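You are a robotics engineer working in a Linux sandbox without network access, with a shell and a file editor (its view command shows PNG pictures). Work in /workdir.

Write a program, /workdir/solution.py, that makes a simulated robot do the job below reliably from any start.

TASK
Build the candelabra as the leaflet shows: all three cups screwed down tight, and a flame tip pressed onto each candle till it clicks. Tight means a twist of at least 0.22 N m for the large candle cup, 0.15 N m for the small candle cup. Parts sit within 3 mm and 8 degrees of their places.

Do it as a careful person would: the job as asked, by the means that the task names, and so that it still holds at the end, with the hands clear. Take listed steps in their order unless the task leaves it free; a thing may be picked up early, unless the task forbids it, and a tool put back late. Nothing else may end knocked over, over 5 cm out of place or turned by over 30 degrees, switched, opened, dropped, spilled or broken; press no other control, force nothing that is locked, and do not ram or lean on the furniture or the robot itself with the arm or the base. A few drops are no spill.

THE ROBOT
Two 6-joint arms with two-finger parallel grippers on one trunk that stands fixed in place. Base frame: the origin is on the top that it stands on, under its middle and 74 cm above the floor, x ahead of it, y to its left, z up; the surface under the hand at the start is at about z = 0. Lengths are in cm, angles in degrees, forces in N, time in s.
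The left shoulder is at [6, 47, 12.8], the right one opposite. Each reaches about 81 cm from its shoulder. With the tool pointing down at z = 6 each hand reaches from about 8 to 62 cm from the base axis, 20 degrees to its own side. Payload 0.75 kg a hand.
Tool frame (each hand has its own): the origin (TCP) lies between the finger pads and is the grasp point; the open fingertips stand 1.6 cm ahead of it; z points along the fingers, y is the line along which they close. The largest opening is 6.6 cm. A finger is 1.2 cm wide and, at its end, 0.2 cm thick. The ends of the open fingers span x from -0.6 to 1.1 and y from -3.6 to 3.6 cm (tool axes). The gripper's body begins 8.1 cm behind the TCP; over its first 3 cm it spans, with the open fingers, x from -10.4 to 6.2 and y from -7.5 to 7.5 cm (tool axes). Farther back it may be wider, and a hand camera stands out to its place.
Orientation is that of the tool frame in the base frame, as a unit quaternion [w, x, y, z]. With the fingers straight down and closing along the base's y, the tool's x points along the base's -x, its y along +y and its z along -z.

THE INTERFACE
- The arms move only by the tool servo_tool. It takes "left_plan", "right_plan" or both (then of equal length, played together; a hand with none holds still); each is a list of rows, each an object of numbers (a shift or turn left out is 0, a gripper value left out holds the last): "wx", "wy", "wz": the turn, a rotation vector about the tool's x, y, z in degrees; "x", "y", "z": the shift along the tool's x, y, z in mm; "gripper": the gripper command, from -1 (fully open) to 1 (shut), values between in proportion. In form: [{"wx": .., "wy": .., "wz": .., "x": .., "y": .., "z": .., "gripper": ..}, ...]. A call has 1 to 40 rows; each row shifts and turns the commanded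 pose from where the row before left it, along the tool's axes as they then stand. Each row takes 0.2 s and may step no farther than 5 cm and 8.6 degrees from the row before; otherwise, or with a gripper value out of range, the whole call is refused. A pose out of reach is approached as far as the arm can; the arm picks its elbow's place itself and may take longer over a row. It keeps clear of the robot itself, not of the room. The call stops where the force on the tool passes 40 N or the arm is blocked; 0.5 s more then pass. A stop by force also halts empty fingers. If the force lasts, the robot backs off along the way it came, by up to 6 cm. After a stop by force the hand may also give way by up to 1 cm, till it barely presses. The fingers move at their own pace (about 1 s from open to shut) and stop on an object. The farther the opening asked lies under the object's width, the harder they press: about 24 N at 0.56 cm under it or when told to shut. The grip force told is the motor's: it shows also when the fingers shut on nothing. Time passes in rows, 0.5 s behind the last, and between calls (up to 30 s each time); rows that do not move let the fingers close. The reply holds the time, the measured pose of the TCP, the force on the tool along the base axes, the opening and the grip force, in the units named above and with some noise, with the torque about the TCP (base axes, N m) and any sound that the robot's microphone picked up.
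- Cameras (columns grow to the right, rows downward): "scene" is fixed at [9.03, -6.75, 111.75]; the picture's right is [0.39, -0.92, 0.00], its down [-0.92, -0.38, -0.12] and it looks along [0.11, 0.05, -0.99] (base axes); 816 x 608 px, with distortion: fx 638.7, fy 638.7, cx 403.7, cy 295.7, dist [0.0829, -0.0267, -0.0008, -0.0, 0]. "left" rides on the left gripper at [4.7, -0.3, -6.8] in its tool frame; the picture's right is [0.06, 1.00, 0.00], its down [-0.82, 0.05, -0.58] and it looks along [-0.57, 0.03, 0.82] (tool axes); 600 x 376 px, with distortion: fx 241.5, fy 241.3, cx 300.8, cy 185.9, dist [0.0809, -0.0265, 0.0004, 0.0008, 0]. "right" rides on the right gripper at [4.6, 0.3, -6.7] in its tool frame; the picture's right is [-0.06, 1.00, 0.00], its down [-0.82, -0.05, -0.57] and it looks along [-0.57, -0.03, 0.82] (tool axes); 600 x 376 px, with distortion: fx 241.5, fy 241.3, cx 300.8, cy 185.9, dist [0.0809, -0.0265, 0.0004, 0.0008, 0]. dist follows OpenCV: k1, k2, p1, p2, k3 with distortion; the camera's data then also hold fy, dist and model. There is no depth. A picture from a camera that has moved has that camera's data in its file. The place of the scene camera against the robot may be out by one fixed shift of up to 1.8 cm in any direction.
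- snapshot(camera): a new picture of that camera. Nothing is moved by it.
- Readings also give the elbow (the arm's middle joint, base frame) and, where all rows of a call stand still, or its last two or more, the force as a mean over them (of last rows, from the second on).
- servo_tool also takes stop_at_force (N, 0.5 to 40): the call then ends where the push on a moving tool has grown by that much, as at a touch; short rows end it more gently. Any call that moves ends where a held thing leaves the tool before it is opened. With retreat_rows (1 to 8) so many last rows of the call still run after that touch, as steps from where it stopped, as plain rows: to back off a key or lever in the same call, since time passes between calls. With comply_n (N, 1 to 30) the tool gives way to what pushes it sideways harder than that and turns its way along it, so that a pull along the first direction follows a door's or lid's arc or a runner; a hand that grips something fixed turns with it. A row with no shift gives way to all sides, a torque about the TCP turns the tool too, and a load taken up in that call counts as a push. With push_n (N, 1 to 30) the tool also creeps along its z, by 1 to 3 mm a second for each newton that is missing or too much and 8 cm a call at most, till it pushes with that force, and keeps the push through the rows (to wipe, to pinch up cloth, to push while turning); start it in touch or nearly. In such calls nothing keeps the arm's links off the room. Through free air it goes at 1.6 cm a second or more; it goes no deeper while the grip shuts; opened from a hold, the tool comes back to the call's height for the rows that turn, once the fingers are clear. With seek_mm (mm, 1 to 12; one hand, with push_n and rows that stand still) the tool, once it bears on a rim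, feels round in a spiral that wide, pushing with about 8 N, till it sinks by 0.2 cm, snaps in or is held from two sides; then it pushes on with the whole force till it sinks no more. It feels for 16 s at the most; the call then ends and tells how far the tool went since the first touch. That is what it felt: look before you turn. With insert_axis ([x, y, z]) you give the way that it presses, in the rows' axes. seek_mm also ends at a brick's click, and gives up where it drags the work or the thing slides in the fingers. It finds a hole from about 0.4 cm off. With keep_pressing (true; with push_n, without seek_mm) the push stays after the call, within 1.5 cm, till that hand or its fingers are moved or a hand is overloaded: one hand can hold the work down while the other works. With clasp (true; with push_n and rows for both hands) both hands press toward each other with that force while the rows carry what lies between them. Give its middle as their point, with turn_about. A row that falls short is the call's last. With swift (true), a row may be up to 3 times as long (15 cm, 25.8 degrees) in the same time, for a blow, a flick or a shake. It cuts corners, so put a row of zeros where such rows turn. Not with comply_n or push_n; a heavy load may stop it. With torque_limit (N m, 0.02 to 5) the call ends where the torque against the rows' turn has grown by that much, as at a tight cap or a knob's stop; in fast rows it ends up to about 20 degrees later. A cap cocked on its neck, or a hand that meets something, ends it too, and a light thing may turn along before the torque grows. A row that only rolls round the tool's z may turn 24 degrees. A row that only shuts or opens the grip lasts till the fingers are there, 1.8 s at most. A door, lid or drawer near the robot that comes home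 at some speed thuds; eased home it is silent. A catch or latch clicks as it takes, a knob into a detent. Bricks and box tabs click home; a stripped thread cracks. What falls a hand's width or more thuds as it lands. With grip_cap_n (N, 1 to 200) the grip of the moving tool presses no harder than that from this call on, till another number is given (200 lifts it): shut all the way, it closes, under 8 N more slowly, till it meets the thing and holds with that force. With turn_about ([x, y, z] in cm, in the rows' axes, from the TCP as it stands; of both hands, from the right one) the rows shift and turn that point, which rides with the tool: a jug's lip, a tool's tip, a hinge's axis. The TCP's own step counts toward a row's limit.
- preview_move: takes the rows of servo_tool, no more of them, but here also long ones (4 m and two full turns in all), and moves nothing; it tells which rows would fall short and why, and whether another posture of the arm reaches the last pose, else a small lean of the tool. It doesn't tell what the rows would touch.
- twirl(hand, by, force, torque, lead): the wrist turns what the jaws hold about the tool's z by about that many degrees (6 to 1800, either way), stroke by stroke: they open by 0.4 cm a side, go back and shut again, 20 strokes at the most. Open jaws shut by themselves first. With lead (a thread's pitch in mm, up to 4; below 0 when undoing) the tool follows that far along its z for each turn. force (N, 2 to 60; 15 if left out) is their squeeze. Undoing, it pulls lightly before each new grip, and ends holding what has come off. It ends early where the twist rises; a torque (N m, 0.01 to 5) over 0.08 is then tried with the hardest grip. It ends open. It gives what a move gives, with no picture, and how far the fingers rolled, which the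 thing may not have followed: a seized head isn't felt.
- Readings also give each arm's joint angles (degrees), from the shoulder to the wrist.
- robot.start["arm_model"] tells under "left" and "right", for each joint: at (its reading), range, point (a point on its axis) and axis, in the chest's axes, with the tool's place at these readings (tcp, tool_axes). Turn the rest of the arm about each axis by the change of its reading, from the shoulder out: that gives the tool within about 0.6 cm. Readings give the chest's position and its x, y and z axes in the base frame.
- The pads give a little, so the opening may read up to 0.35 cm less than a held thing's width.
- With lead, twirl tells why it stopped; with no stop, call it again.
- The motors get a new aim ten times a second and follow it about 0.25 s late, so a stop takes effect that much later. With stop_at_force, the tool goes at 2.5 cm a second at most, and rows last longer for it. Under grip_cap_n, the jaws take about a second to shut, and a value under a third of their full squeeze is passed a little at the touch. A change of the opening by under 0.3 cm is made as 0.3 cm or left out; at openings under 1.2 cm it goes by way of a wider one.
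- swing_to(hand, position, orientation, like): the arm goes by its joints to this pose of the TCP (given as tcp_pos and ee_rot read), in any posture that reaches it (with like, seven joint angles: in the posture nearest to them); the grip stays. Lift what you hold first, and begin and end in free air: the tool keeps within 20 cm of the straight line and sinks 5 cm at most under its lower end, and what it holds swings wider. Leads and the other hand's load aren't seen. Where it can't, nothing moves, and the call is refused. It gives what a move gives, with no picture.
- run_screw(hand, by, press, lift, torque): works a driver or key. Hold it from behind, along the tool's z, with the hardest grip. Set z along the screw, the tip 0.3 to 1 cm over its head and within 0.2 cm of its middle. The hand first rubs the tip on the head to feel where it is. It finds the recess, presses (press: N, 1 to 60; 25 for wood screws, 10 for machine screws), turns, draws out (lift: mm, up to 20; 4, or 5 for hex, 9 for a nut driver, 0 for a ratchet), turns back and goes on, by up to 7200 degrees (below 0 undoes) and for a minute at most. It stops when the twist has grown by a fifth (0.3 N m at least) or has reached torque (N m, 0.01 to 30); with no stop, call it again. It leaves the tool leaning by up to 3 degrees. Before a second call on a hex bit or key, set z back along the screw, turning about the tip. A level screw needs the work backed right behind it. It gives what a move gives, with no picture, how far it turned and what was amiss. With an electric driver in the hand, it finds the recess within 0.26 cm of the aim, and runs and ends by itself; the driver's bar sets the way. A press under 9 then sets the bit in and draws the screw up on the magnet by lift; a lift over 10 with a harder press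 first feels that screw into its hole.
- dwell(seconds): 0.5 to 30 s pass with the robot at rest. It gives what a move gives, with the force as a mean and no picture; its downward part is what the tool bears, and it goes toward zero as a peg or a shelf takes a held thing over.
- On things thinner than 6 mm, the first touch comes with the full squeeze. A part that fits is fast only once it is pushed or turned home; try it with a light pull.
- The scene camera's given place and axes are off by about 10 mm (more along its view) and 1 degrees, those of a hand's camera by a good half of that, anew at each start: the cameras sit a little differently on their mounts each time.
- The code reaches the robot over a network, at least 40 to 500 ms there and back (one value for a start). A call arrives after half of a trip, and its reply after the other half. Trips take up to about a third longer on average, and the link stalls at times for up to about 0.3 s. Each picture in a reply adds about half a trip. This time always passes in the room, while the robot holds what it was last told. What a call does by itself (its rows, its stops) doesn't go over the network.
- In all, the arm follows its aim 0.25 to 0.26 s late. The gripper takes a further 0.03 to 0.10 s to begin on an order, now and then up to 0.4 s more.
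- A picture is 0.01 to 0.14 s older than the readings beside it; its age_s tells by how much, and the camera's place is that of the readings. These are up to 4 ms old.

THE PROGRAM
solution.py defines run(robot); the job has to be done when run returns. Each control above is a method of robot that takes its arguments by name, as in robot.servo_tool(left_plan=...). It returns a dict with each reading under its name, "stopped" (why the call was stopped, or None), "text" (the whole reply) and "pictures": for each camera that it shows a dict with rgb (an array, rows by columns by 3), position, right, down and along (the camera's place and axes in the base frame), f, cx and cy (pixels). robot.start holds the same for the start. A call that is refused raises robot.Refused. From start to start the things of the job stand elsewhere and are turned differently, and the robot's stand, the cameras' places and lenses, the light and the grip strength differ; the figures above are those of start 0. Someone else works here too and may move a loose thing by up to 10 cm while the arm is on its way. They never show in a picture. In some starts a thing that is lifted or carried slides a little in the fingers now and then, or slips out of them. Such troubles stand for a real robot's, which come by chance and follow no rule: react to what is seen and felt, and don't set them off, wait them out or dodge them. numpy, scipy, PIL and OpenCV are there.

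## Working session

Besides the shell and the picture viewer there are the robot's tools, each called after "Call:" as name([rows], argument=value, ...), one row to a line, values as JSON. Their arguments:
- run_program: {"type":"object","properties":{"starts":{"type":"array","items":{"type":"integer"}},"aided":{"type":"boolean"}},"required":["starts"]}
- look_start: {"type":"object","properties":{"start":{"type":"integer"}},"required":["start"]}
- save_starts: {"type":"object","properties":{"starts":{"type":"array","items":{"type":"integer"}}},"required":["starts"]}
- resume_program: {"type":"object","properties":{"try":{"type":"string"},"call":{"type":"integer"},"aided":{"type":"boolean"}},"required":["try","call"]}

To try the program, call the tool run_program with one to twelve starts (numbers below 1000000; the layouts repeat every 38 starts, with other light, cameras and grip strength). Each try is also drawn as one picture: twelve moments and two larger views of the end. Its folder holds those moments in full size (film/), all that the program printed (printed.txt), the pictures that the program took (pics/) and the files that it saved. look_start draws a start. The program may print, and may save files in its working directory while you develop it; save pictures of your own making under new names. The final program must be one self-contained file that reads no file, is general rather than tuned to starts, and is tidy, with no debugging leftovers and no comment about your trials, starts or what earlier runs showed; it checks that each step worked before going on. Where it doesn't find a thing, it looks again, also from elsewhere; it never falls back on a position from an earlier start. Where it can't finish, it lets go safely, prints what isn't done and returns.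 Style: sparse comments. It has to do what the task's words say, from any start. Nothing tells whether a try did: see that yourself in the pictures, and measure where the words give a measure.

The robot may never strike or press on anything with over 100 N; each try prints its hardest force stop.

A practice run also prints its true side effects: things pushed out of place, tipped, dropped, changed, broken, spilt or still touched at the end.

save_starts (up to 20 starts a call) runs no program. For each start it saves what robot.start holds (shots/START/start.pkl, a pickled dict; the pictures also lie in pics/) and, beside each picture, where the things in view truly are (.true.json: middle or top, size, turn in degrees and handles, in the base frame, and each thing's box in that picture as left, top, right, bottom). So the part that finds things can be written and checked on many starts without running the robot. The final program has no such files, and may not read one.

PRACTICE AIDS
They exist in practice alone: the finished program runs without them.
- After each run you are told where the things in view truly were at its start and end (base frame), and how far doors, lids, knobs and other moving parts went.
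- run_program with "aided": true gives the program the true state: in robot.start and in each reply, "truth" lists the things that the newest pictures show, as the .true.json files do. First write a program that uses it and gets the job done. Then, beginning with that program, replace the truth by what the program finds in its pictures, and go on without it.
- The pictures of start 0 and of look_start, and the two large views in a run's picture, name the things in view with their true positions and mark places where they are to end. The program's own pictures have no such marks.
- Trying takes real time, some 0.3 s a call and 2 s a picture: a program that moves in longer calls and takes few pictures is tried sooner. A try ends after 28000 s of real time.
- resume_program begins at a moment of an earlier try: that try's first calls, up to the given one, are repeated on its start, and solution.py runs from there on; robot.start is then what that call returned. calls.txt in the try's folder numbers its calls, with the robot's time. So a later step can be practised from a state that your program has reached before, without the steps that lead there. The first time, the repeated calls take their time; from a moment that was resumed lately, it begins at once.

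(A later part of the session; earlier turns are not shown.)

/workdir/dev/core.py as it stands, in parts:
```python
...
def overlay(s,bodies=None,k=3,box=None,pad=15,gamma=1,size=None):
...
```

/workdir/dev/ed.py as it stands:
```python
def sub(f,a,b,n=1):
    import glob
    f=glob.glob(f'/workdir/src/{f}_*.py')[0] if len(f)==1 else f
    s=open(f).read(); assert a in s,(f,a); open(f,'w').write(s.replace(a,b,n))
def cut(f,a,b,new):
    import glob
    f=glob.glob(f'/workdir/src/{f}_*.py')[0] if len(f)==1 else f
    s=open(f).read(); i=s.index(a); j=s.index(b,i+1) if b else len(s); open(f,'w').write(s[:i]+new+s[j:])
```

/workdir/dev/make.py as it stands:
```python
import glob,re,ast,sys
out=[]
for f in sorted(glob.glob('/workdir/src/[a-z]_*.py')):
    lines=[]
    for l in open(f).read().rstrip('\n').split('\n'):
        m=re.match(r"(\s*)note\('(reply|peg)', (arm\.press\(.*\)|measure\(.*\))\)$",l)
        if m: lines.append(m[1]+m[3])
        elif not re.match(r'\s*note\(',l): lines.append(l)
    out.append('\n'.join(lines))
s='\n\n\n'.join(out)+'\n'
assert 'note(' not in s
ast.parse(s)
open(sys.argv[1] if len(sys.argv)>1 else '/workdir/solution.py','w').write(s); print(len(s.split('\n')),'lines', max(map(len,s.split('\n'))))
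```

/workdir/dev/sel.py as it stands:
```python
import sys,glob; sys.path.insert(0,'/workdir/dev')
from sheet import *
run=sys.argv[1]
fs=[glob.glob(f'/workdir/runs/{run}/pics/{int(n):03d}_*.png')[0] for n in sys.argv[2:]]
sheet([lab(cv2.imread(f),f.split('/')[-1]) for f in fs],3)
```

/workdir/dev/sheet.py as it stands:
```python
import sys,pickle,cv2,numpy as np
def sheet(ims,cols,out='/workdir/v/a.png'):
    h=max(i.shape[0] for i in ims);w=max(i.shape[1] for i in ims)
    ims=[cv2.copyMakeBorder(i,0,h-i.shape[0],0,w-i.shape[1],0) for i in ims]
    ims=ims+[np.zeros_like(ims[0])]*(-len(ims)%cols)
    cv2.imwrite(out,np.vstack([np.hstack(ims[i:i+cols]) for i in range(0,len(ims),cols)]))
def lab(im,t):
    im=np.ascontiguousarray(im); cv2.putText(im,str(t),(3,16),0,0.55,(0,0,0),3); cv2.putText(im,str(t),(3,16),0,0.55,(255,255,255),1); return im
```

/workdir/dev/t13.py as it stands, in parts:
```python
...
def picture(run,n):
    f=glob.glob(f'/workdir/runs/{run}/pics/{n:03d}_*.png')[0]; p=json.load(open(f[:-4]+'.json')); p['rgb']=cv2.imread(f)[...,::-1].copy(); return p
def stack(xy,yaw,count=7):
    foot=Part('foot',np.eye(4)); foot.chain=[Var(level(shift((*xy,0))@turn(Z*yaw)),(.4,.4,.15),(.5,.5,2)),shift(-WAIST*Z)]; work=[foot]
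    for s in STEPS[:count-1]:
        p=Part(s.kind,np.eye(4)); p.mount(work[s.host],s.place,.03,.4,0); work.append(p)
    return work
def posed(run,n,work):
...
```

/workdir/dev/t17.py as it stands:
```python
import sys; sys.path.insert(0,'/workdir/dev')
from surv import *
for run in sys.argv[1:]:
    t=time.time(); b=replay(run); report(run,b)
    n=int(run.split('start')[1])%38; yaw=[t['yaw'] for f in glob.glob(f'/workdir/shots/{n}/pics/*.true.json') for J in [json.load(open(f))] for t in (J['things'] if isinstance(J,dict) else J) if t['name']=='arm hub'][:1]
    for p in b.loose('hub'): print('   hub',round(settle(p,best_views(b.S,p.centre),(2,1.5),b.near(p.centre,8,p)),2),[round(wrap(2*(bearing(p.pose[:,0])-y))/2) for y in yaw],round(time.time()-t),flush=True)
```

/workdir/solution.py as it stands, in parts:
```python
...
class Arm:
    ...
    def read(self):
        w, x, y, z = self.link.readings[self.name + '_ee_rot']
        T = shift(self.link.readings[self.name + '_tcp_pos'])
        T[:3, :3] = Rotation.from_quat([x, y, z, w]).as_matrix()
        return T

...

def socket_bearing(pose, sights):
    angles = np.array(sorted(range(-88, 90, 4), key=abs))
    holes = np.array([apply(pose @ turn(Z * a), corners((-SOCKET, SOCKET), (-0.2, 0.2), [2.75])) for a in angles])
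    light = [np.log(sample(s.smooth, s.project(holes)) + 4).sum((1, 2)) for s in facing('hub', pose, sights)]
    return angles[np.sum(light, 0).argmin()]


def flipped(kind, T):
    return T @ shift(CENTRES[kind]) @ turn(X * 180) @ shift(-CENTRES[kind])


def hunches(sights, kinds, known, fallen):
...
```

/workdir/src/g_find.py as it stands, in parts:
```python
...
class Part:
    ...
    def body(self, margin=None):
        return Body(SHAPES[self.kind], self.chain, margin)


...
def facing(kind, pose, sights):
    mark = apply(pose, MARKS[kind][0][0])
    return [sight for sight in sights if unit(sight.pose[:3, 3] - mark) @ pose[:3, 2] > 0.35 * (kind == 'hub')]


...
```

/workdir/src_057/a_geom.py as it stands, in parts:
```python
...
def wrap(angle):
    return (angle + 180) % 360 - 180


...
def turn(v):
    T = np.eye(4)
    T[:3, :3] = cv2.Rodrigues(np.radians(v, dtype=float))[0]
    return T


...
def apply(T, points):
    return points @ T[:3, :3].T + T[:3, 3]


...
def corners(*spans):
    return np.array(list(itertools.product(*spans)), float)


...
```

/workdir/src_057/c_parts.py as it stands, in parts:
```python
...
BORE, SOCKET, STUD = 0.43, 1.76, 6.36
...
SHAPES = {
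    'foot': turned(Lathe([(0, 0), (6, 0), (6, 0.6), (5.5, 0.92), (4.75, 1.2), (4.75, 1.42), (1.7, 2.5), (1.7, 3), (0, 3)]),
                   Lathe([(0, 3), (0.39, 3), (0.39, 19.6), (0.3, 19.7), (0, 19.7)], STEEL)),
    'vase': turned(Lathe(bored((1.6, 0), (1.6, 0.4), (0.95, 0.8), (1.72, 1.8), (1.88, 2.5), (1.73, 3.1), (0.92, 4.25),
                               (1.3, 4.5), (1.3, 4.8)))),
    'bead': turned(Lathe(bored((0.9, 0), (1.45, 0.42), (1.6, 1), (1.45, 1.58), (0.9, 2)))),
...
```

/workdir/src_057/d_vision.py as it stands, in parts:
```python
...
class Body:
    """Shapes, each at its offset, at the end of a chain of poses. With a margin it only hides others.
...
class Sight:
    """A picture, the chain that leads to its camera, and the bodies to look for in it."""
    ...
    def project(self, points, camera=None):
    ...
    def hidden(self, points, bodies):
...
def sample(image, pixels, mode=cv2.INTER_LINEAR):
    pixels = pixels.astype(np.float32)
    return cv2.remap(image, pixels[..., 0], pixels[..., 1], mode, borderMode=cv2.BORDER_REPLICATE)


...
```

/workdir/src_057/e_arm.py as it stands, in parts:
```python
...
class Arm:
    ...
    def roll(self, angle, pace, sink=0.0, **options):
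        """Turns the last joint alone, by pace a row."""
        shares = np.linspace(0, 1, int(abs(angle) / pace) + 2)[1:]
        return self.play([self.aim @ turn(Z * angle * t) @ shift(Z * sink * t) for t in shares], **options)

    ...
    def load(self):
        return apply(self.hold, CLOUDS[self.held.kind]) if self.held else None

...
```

```bash
cd /workdir && python3 dev/make.py && diff solution.py solution_057.py; grep -n "#" solution.py | cut -c1-170; grep -n "print(" solution.py; grep -n -i "truth\|pickle\|open(\|import " solution.py; python3 - <<'EOF'
import ast,re
src=open('solution.py').read(); t=ast.parse(src)
names=[n.name for n in ast.walk(t) if isinstance(n,(ast.FunctionDef,ast.ClassDef))]+[x.id for n in t.body if isinstance(n,ast.Assign) for tt in n.targets for x in ast.walk(tt) if isinstance(x,ast.Name)]
print('unused',[n for n in set(names) if len(re.findall(r'\b'+n+r'\b',src))<2])
EOF
```

```text
2422 lines 135
1228,1234c1228,1231
<     """The turn of a hub that lays its sockets on spots darker than its top to both sides; red shows them best."""
<     patch, dips = corners(SOCKET + np.array([-0.2, 0, 0.2]), (-0.15, 0.15), [2.75]), np.zeros(90)
<     holes = np.array([apply(pose @ turn(Z * angle), patch) for angle in range(0, 360, 4)])
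<     for sight in facing('hub', pose, sights):
<         light = np.log(sample(sight.smooth, sight.project(holes))[..., 0] + 4).reshape(90, 3, 2).min(1).mean(1)
<         dips += (np.minimum(np.roll(light, 7), np.roll(light, -7)) - light).clip(0)
<     return wrap(8 * (dips[:45] + dips[45:]).argmax()) / 2
---
>     angles = np.array(sorted(range(-88, 90, 4), key=abs))
>     holes = np.array([apply(pose @ turn(Z * a), corners((-SOCKET, SOCKET), (-0.2, 0.2), [2.75])) for a in angles])
>     light = [np.log(sample(s.smooth, s.project(holes)) + 4).sum((1, 2)) for s in facing('hub', pose, sights)]
>     return angles[np.sum(light, 0).argmin()]
99:# ---------------------------------------------------------------- shapes
100:# edges() gives rows of: point, tangent, outward direction, 1 if on the silhouette.
101:# A tone weighs log red, green and blue so that the material stands out from the table.
228:# ---------------------------------------------------------------- the parts
229:# Each stands upright on its origin. A candle arm's origin is the end of its peg, and it reaches along x.
279:# The gripper in tool axes. A finger's y counts from the side of the opening.
296:# ---------------------------------------------------------------- fitting shapes to pictures
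529:# ---------------------------------------------------------------- the arms
603:        self.radius = 51  # Farther out than this the shoulder can hold the foot, but not raise it.
847:# ---------------------------------------------------------------- keeping clear of things
968:# ---------------------------------------------------------------- finding the parts
972:# A candle arm lies on one of its sides, or stands propped on its peg and its bend.
976:# Per kind: points that show dark, and plain ones to compare them with.
1317:# ---------------------------------------------------------------- the bench: what is where
1319:# Where the left hand looks from: x, y, z, heading, tilt. The right hand mirrors it.
1539:# ---------------------------------------------------------------- choosing how to hold a part
1541:# Per style of grip: the point between the pads, the width there, how far the fingertips pass it, their best tilt from
1542:# the axis there, the headings that they may tilt to, and that axis. A candle arm can also be moved about by its bend.
1554:# Balls round the robot's stands, from which it keeps its hands out: middle and radius.
1671:# ---------------------------------------------------------------- looking at, taking and holding parts
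1860:# ---------------------------------------------------------------- bringing parts within reach, and finding them again
2042:# ---------------------------------------------------------------- building
2044:# Per step: the kind, the index in the work of the part that carries it, its place there,
2045:# how far over that place it meets its seat, and how far it may be left to slide by itself.
2059:HEADING = 10  # Of the line through the sockets: the hands then reach both, clear of the trunk.
1528:                print(f'Trouble: {trouble}.')
1878:def footprint(site):
1900:            taken = np.vstack([taken, footprint(self.site)])
2068:            if cKDTree(self.fixed[:, :2]).query(footprint(site)[:, :2])[0].min() > 1:
2081:        tree = cKDTree(footprint(site)[:, :2])
2401:                print(f'Trouble: {trouble}.')
2414:        print(f'Giving up: {trouble}. Not fitted: {", ".join(step.kind for step in STEPS[done:])}.')
2421:        print('The candelabra is built.')
2:import collections
3:import contextlib
4:import copy
5:import functools
6:import itertools
7:import math
9:import cv2
10:import numpy as np
11:from numpy.linalg import norm
12:from scipy import ndimage, optimize
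13:from scipy.spatial import ConvexHull, cKDTree
14:from scipy.spatial.transform import Rotation
unused ['run']
```

```bash
cd /workdir && python3 dev/sel.py 057_start314 1159 1160 1181 1225 1242 1266 1272 1273 1295 1296 1309 1330 1349 1354 1396
```

```text
(no output)
```

View /workdir/v/a.png

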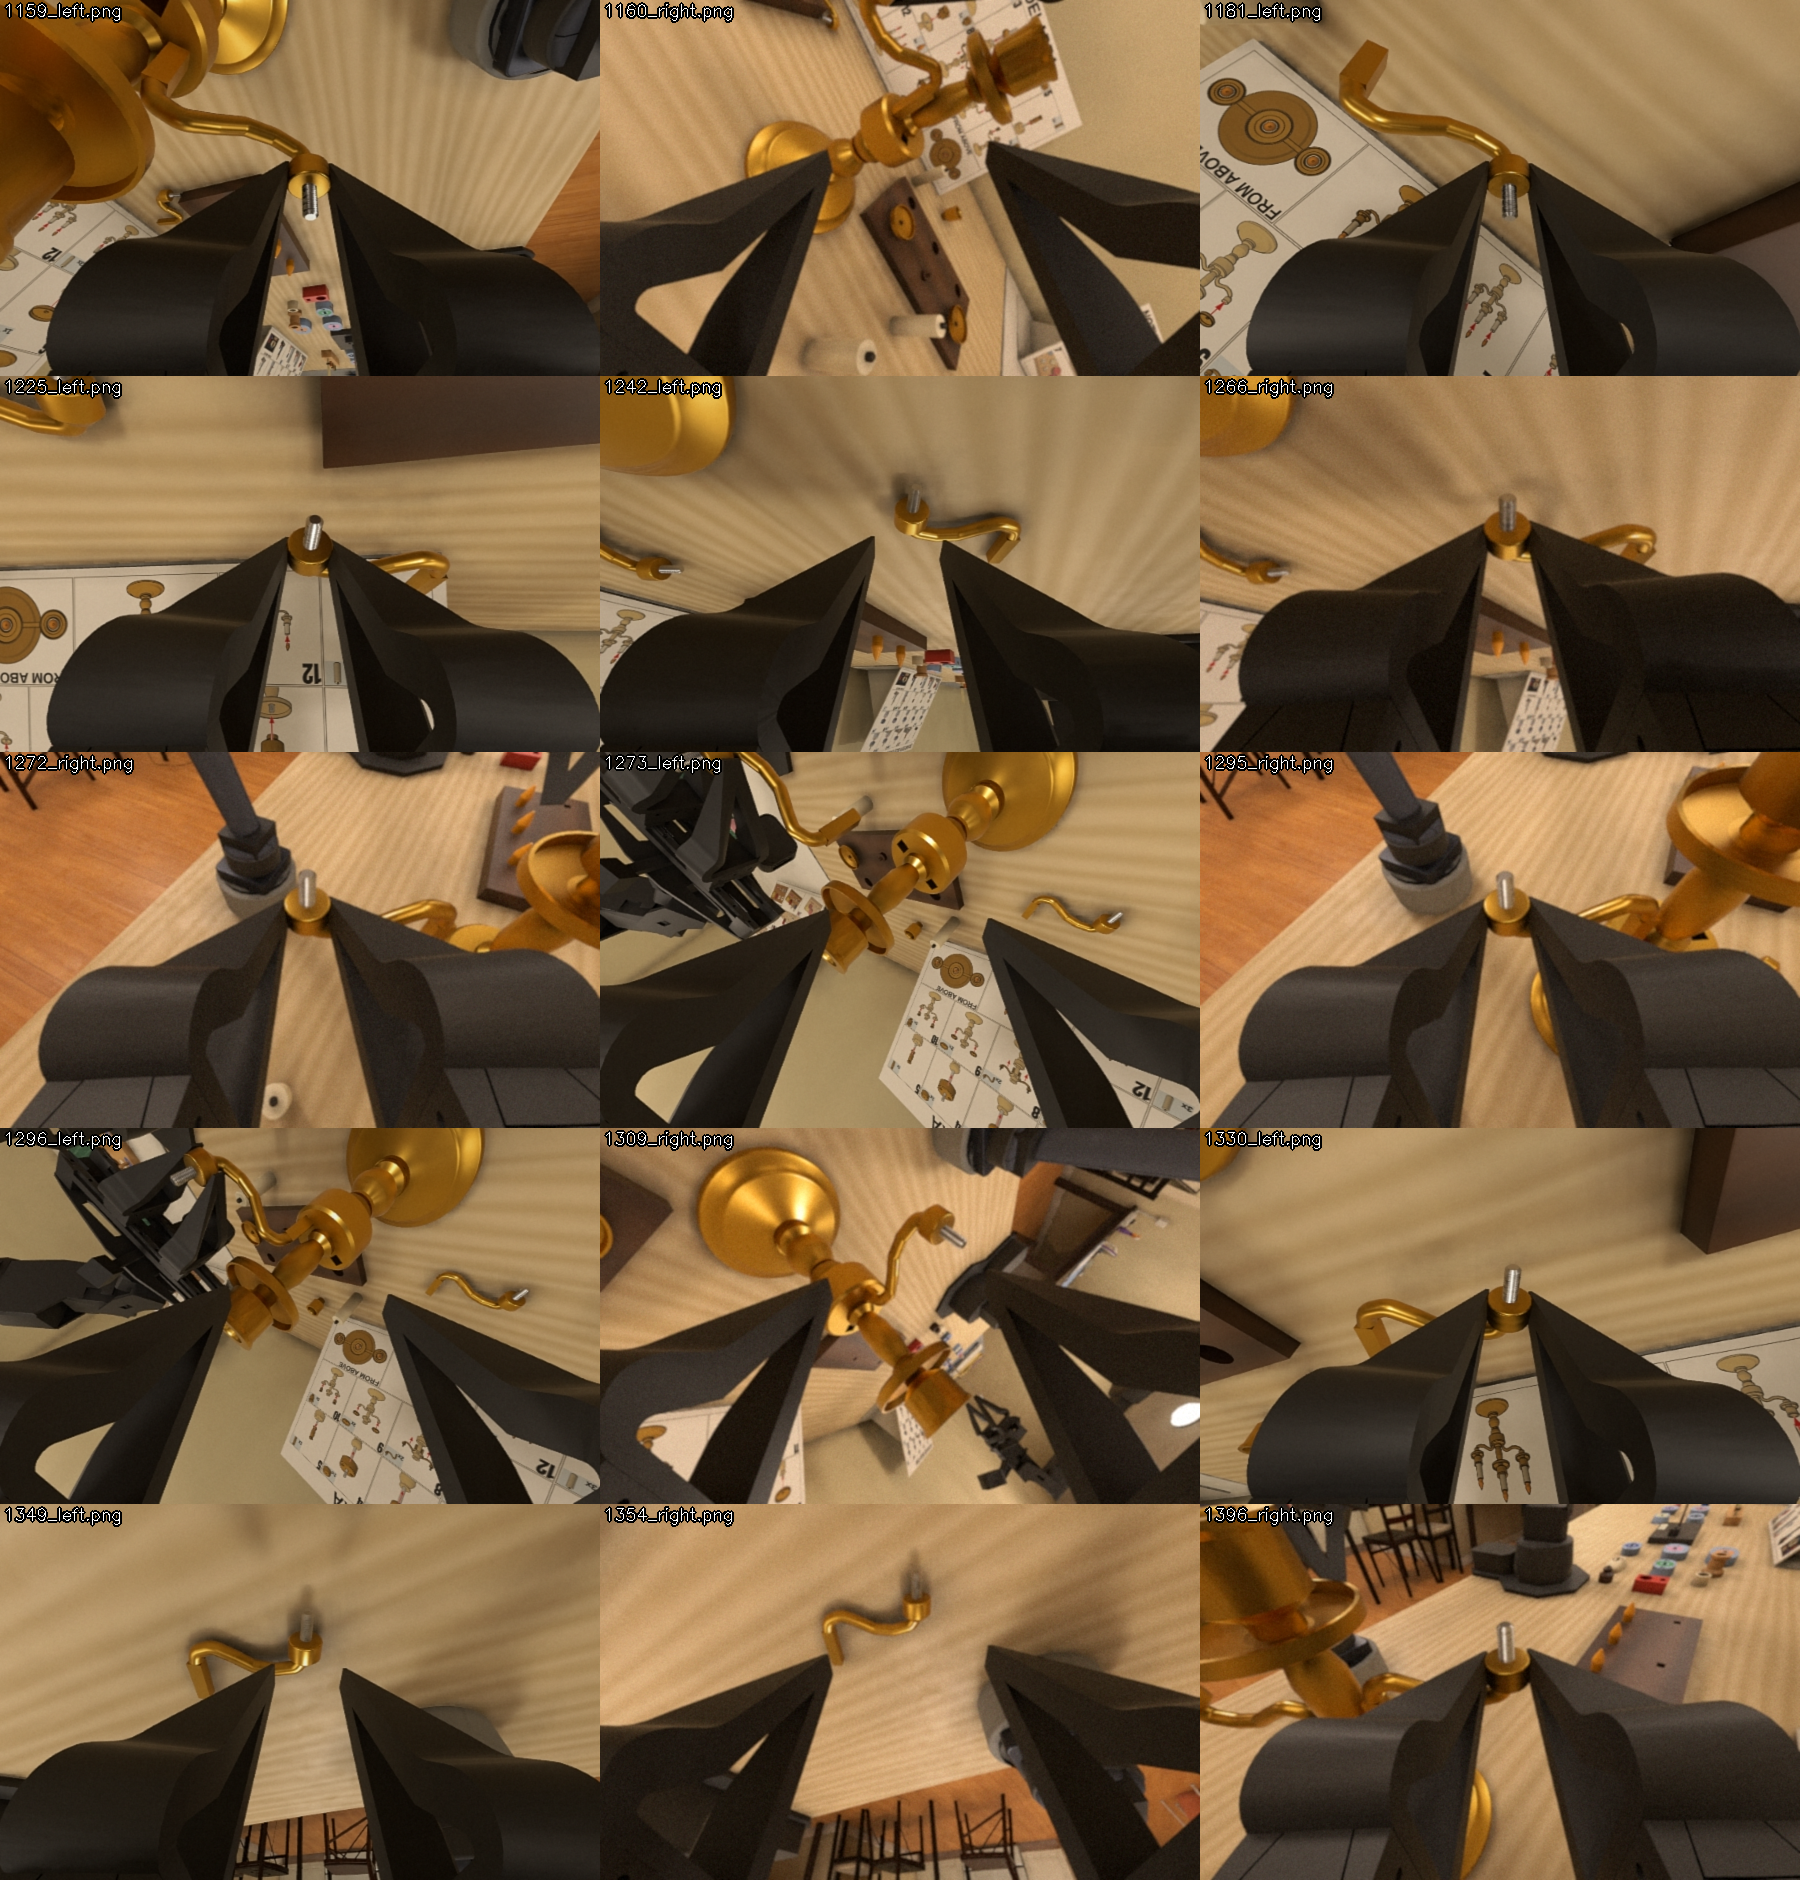

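```bash
cd /workdir && grep -n "def best_views" -A10 src/*.py; cat > dev/t18.py <<'EOF'
import sys; sys.path.insert(0,'/workdir/dev')
from t13 import *
def dips(pose,sight,hide=()):
    patch=corners(SOCKET + np.array([-0.2, 0, 0.2]), (-0.15, 0.15), [2.75])
    holes = np.array([apply(pose @ turn(Z * angle), patch) for angle in range(0, 360, 4)])
    light = np.log(sample(sight.smooth, sight.project(holes))[..., 0] + 4).reshape(90, 3, 2).min(1).mean(1)
    d=(np.minimum(np.roll(light, 7), np.roll(light, -7)) - light).clip(0)
    if hide: d*=~sight.hidden(holes.mean(1)+.1*Z,hide)
    return d[:45]+d[45:]
work=stack((23,-7.5),0); ims=[]; pose=work[3].pose
for n in (964,966,968,1198,1200,1202):
    s,sc=posed('057_start314',n,work); d=dips(pose,s); e=dips(pose,s,[p.body(0) for p in work[4:]])
    print(n,round(sc,2),bool(facing('hub',pose,[s])),4*d.argmax(),d.max().round(2),'|',4*e.argmax(),e.max().round(2))
    ims.append(lab(overlay(s,[Body(SHAPES['hub'],[pose@turn(Z*20)])],k=1,box=(0,0,600,376)),str(n)))
sheet(ims,3)
D=pickle.load(open('/tmp/hubs0.pkl','rb'))+pickle.load(open('/tmp/hubs1.pkl','rb')); out=[]
for n,k,yaw,pose,cam in D:
    s=Sight(picture(f'057_start{n}',k),[cam])
    if facing('hub',pose,[s]) and k<800:
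        d=dips(pose,s); far=abs(wrap(8*(np.arange(45)-d.argmax()))/2)>22; out.append((round(d.max(),2),round(d[far].max(),2)))
print(np.array(sorted(out)).T)
EOF
python3 dev/t18.py
```

```text
src/g_find.py:328:def best_views(sights, point, count=4):
src/g_find.py-329-    views = [s for s in sights if s.sees(point + corners((-1, 1), (-1, 1), [0])).all()]
src/g_find.py-330-    return sorted(views, key=lambda s: norm(s.pose[:3, 3] - point))[:count]
src/g_find.py-331-
src/g_find.py-332-
src/g_find.py-333-def finger_sight(arm, sights):
src/g_find.py-334-    """The open fingers against a background blended from many sights."""
src/g_find.py-335-    view = copy.copy(sights[0])
src/g_find.py-336-    view.smooth = np.percentile([sight.smooth for sight in sights], 70, axis=0).astype(np.float32)
src/g_find.py-337-    view.chain = [arm.mount]
src/g_find.py-338-    view.bodies = [Body(fingers(WIDEST, FINGERS[:1]), []), Body(fingers(WIDEST, FINGERS[1:]), [], 0.05)]
964 0.83 True 64 0.1 | 92 0.09
966 0.4 True 28 1.5 | 28 1.5
968 0.39 False 12 0.18 | 12 0.18
1198 0.42 True 32 2.06 | 32 2.06
1200 0.5 True 28 2.22 | 28 2.22
1202 0.41 True 32 1.15 | 32 1.15
[[0.29 0.4  0.51 0.92 1.14 1.42 1.47 1.81 1.85 1.97 2.05 2.07 2.46 2.56 2.58 2.63 2.64 2.72 2.88 2.93 3.03 3.03 3.07 3.11 3.14 3.16 3.24 3.27 3.27 3.31 3.32 3.35 3.36 3.37 3.46 3.6  3.63 3.64 3.69 3.7  3.81 3.84 3.86
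  3.88 3.92 4.   4.11 4.11 4.14 4.21 4.23 4.25 4.3  4.33 4.39 4.47 4.83 4.93]
 [0.08 0.14 0.11 0.12 0.45 0.38 0.2  0.23 0.03 0.24 0.09 0.   0.2  0.34 0.22 0.7  0.11 0.24 0.2  0.28 0.2  0.25 0.52 0.41 0.03 0.19 0.23 0.16 0.58 0.01 0.3  0.41 0.04 0.37 0.09 0.18 0.21 0.67 0.44 0.12 0.31 0.15 0.23
  0.71 0.01 0.39 0.02 0.14 0.21 1.01 1.13 0.22 1.   0.14 0.12 0.16 0.14 0.17]]
```

View /workdir/v/a.png

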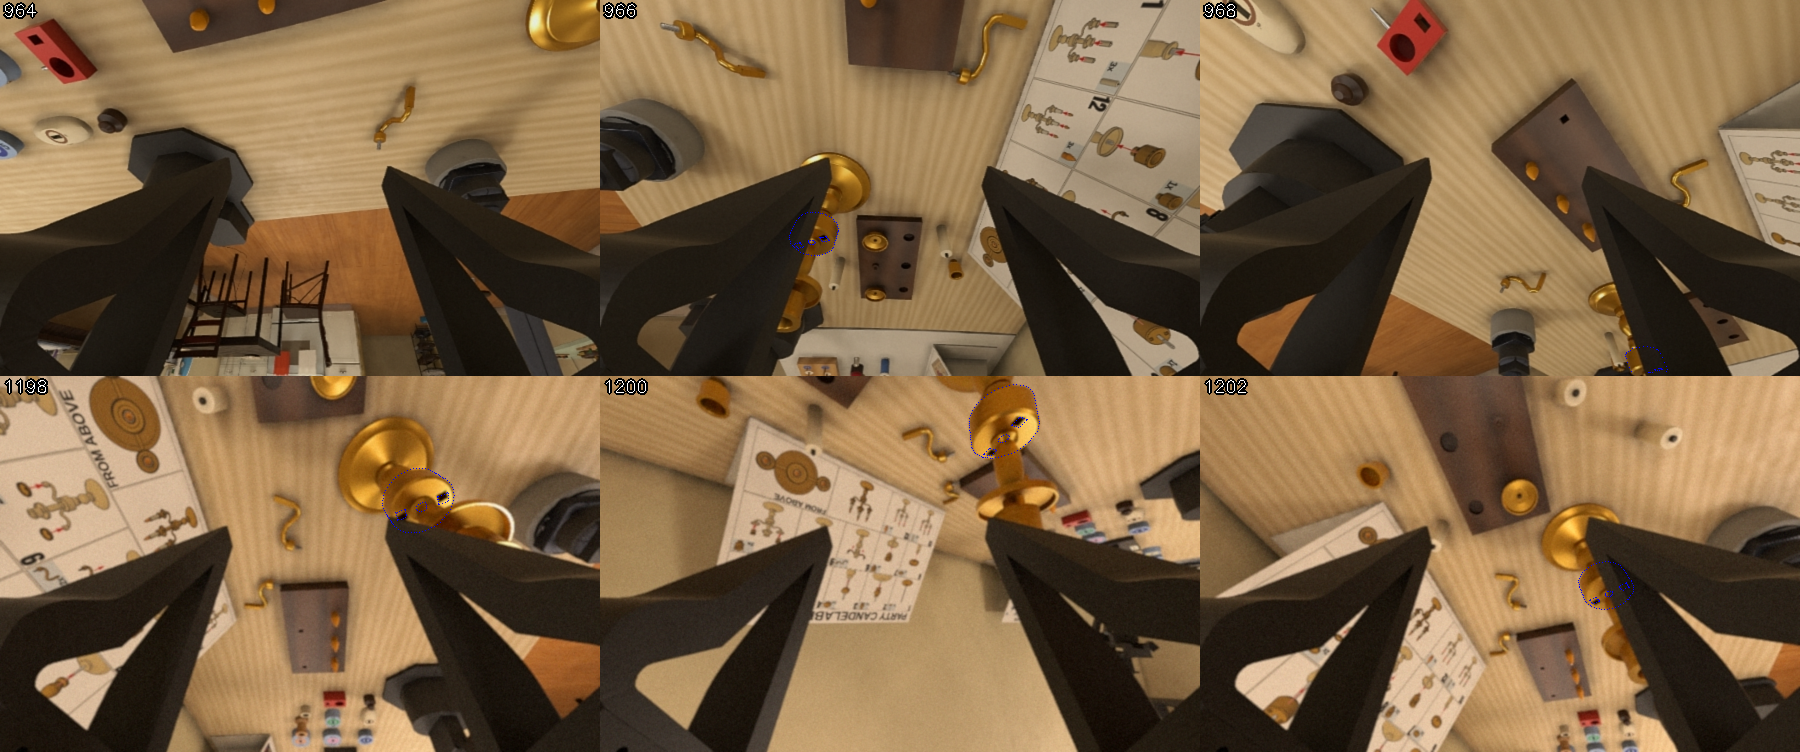

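```bash
cd /workdir && python3 - <<'EOF'
import sys; sys.path.insert(0,'dev')
from ed import *
cut('g','def socket_bearing(pose, sights):','def flipped(','''def socket_bearing(pose, sights):
    """The turn of a hub that lays its sockets on spots darker than its top to both sides; 0 if there are none."""
    patch, dips = corners(SOCKET + np.array([-0.2, 0, 0.2]), (-0.15, 0.15), [2.75]), np.r_[0.25, np.zeros(89)]
    holes = np.array([apply(pose @ turn(Z * angle), patch) for angle in range(0, 360, 4)])
    for sight in facing('hub', pose, sights):
        red = np.log(sample(sight.smooth, sight.project(holes))[..., 0] + 4).reshape(90, 3, 2).min(1).mean(1)
        dips += (np.minimum(np.roll(red, 7), np.roll(red, -7)) - red).clip(0)
    return wrap(8 * (dips[:45] + dips[45:]).argmax()) / 2


''')
EOF
python3 dev/t15.py | tail -1; (python3 dev/t17.py 055_start127 049_start113 > /tmp/s0.txt 2>&1 & python3 dev/t17.py 055_start152 049_start122 > /tmp/s1.txt 2>&1; wait); cat /tmp/s0.txt /tmp/s1.txt | paste - -; python3 dev/make.py; python3 -c "import solution"; rm -rf src_058 __pycache__; cp -r src src_058; cp solution.py solution_058.py
```

```text
src 0.3 0 []
055_start127 16 missing [] []	   hub 0.93 [0] 55
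049_start113 16 missing [] []	   hub 0.78 [0] 65
055_start152 16 missing [] []	   hub 0.93 [0] 51
049_start122 16 missing [] []	   hub 0.85 [0] 50
2422 lines 135
```

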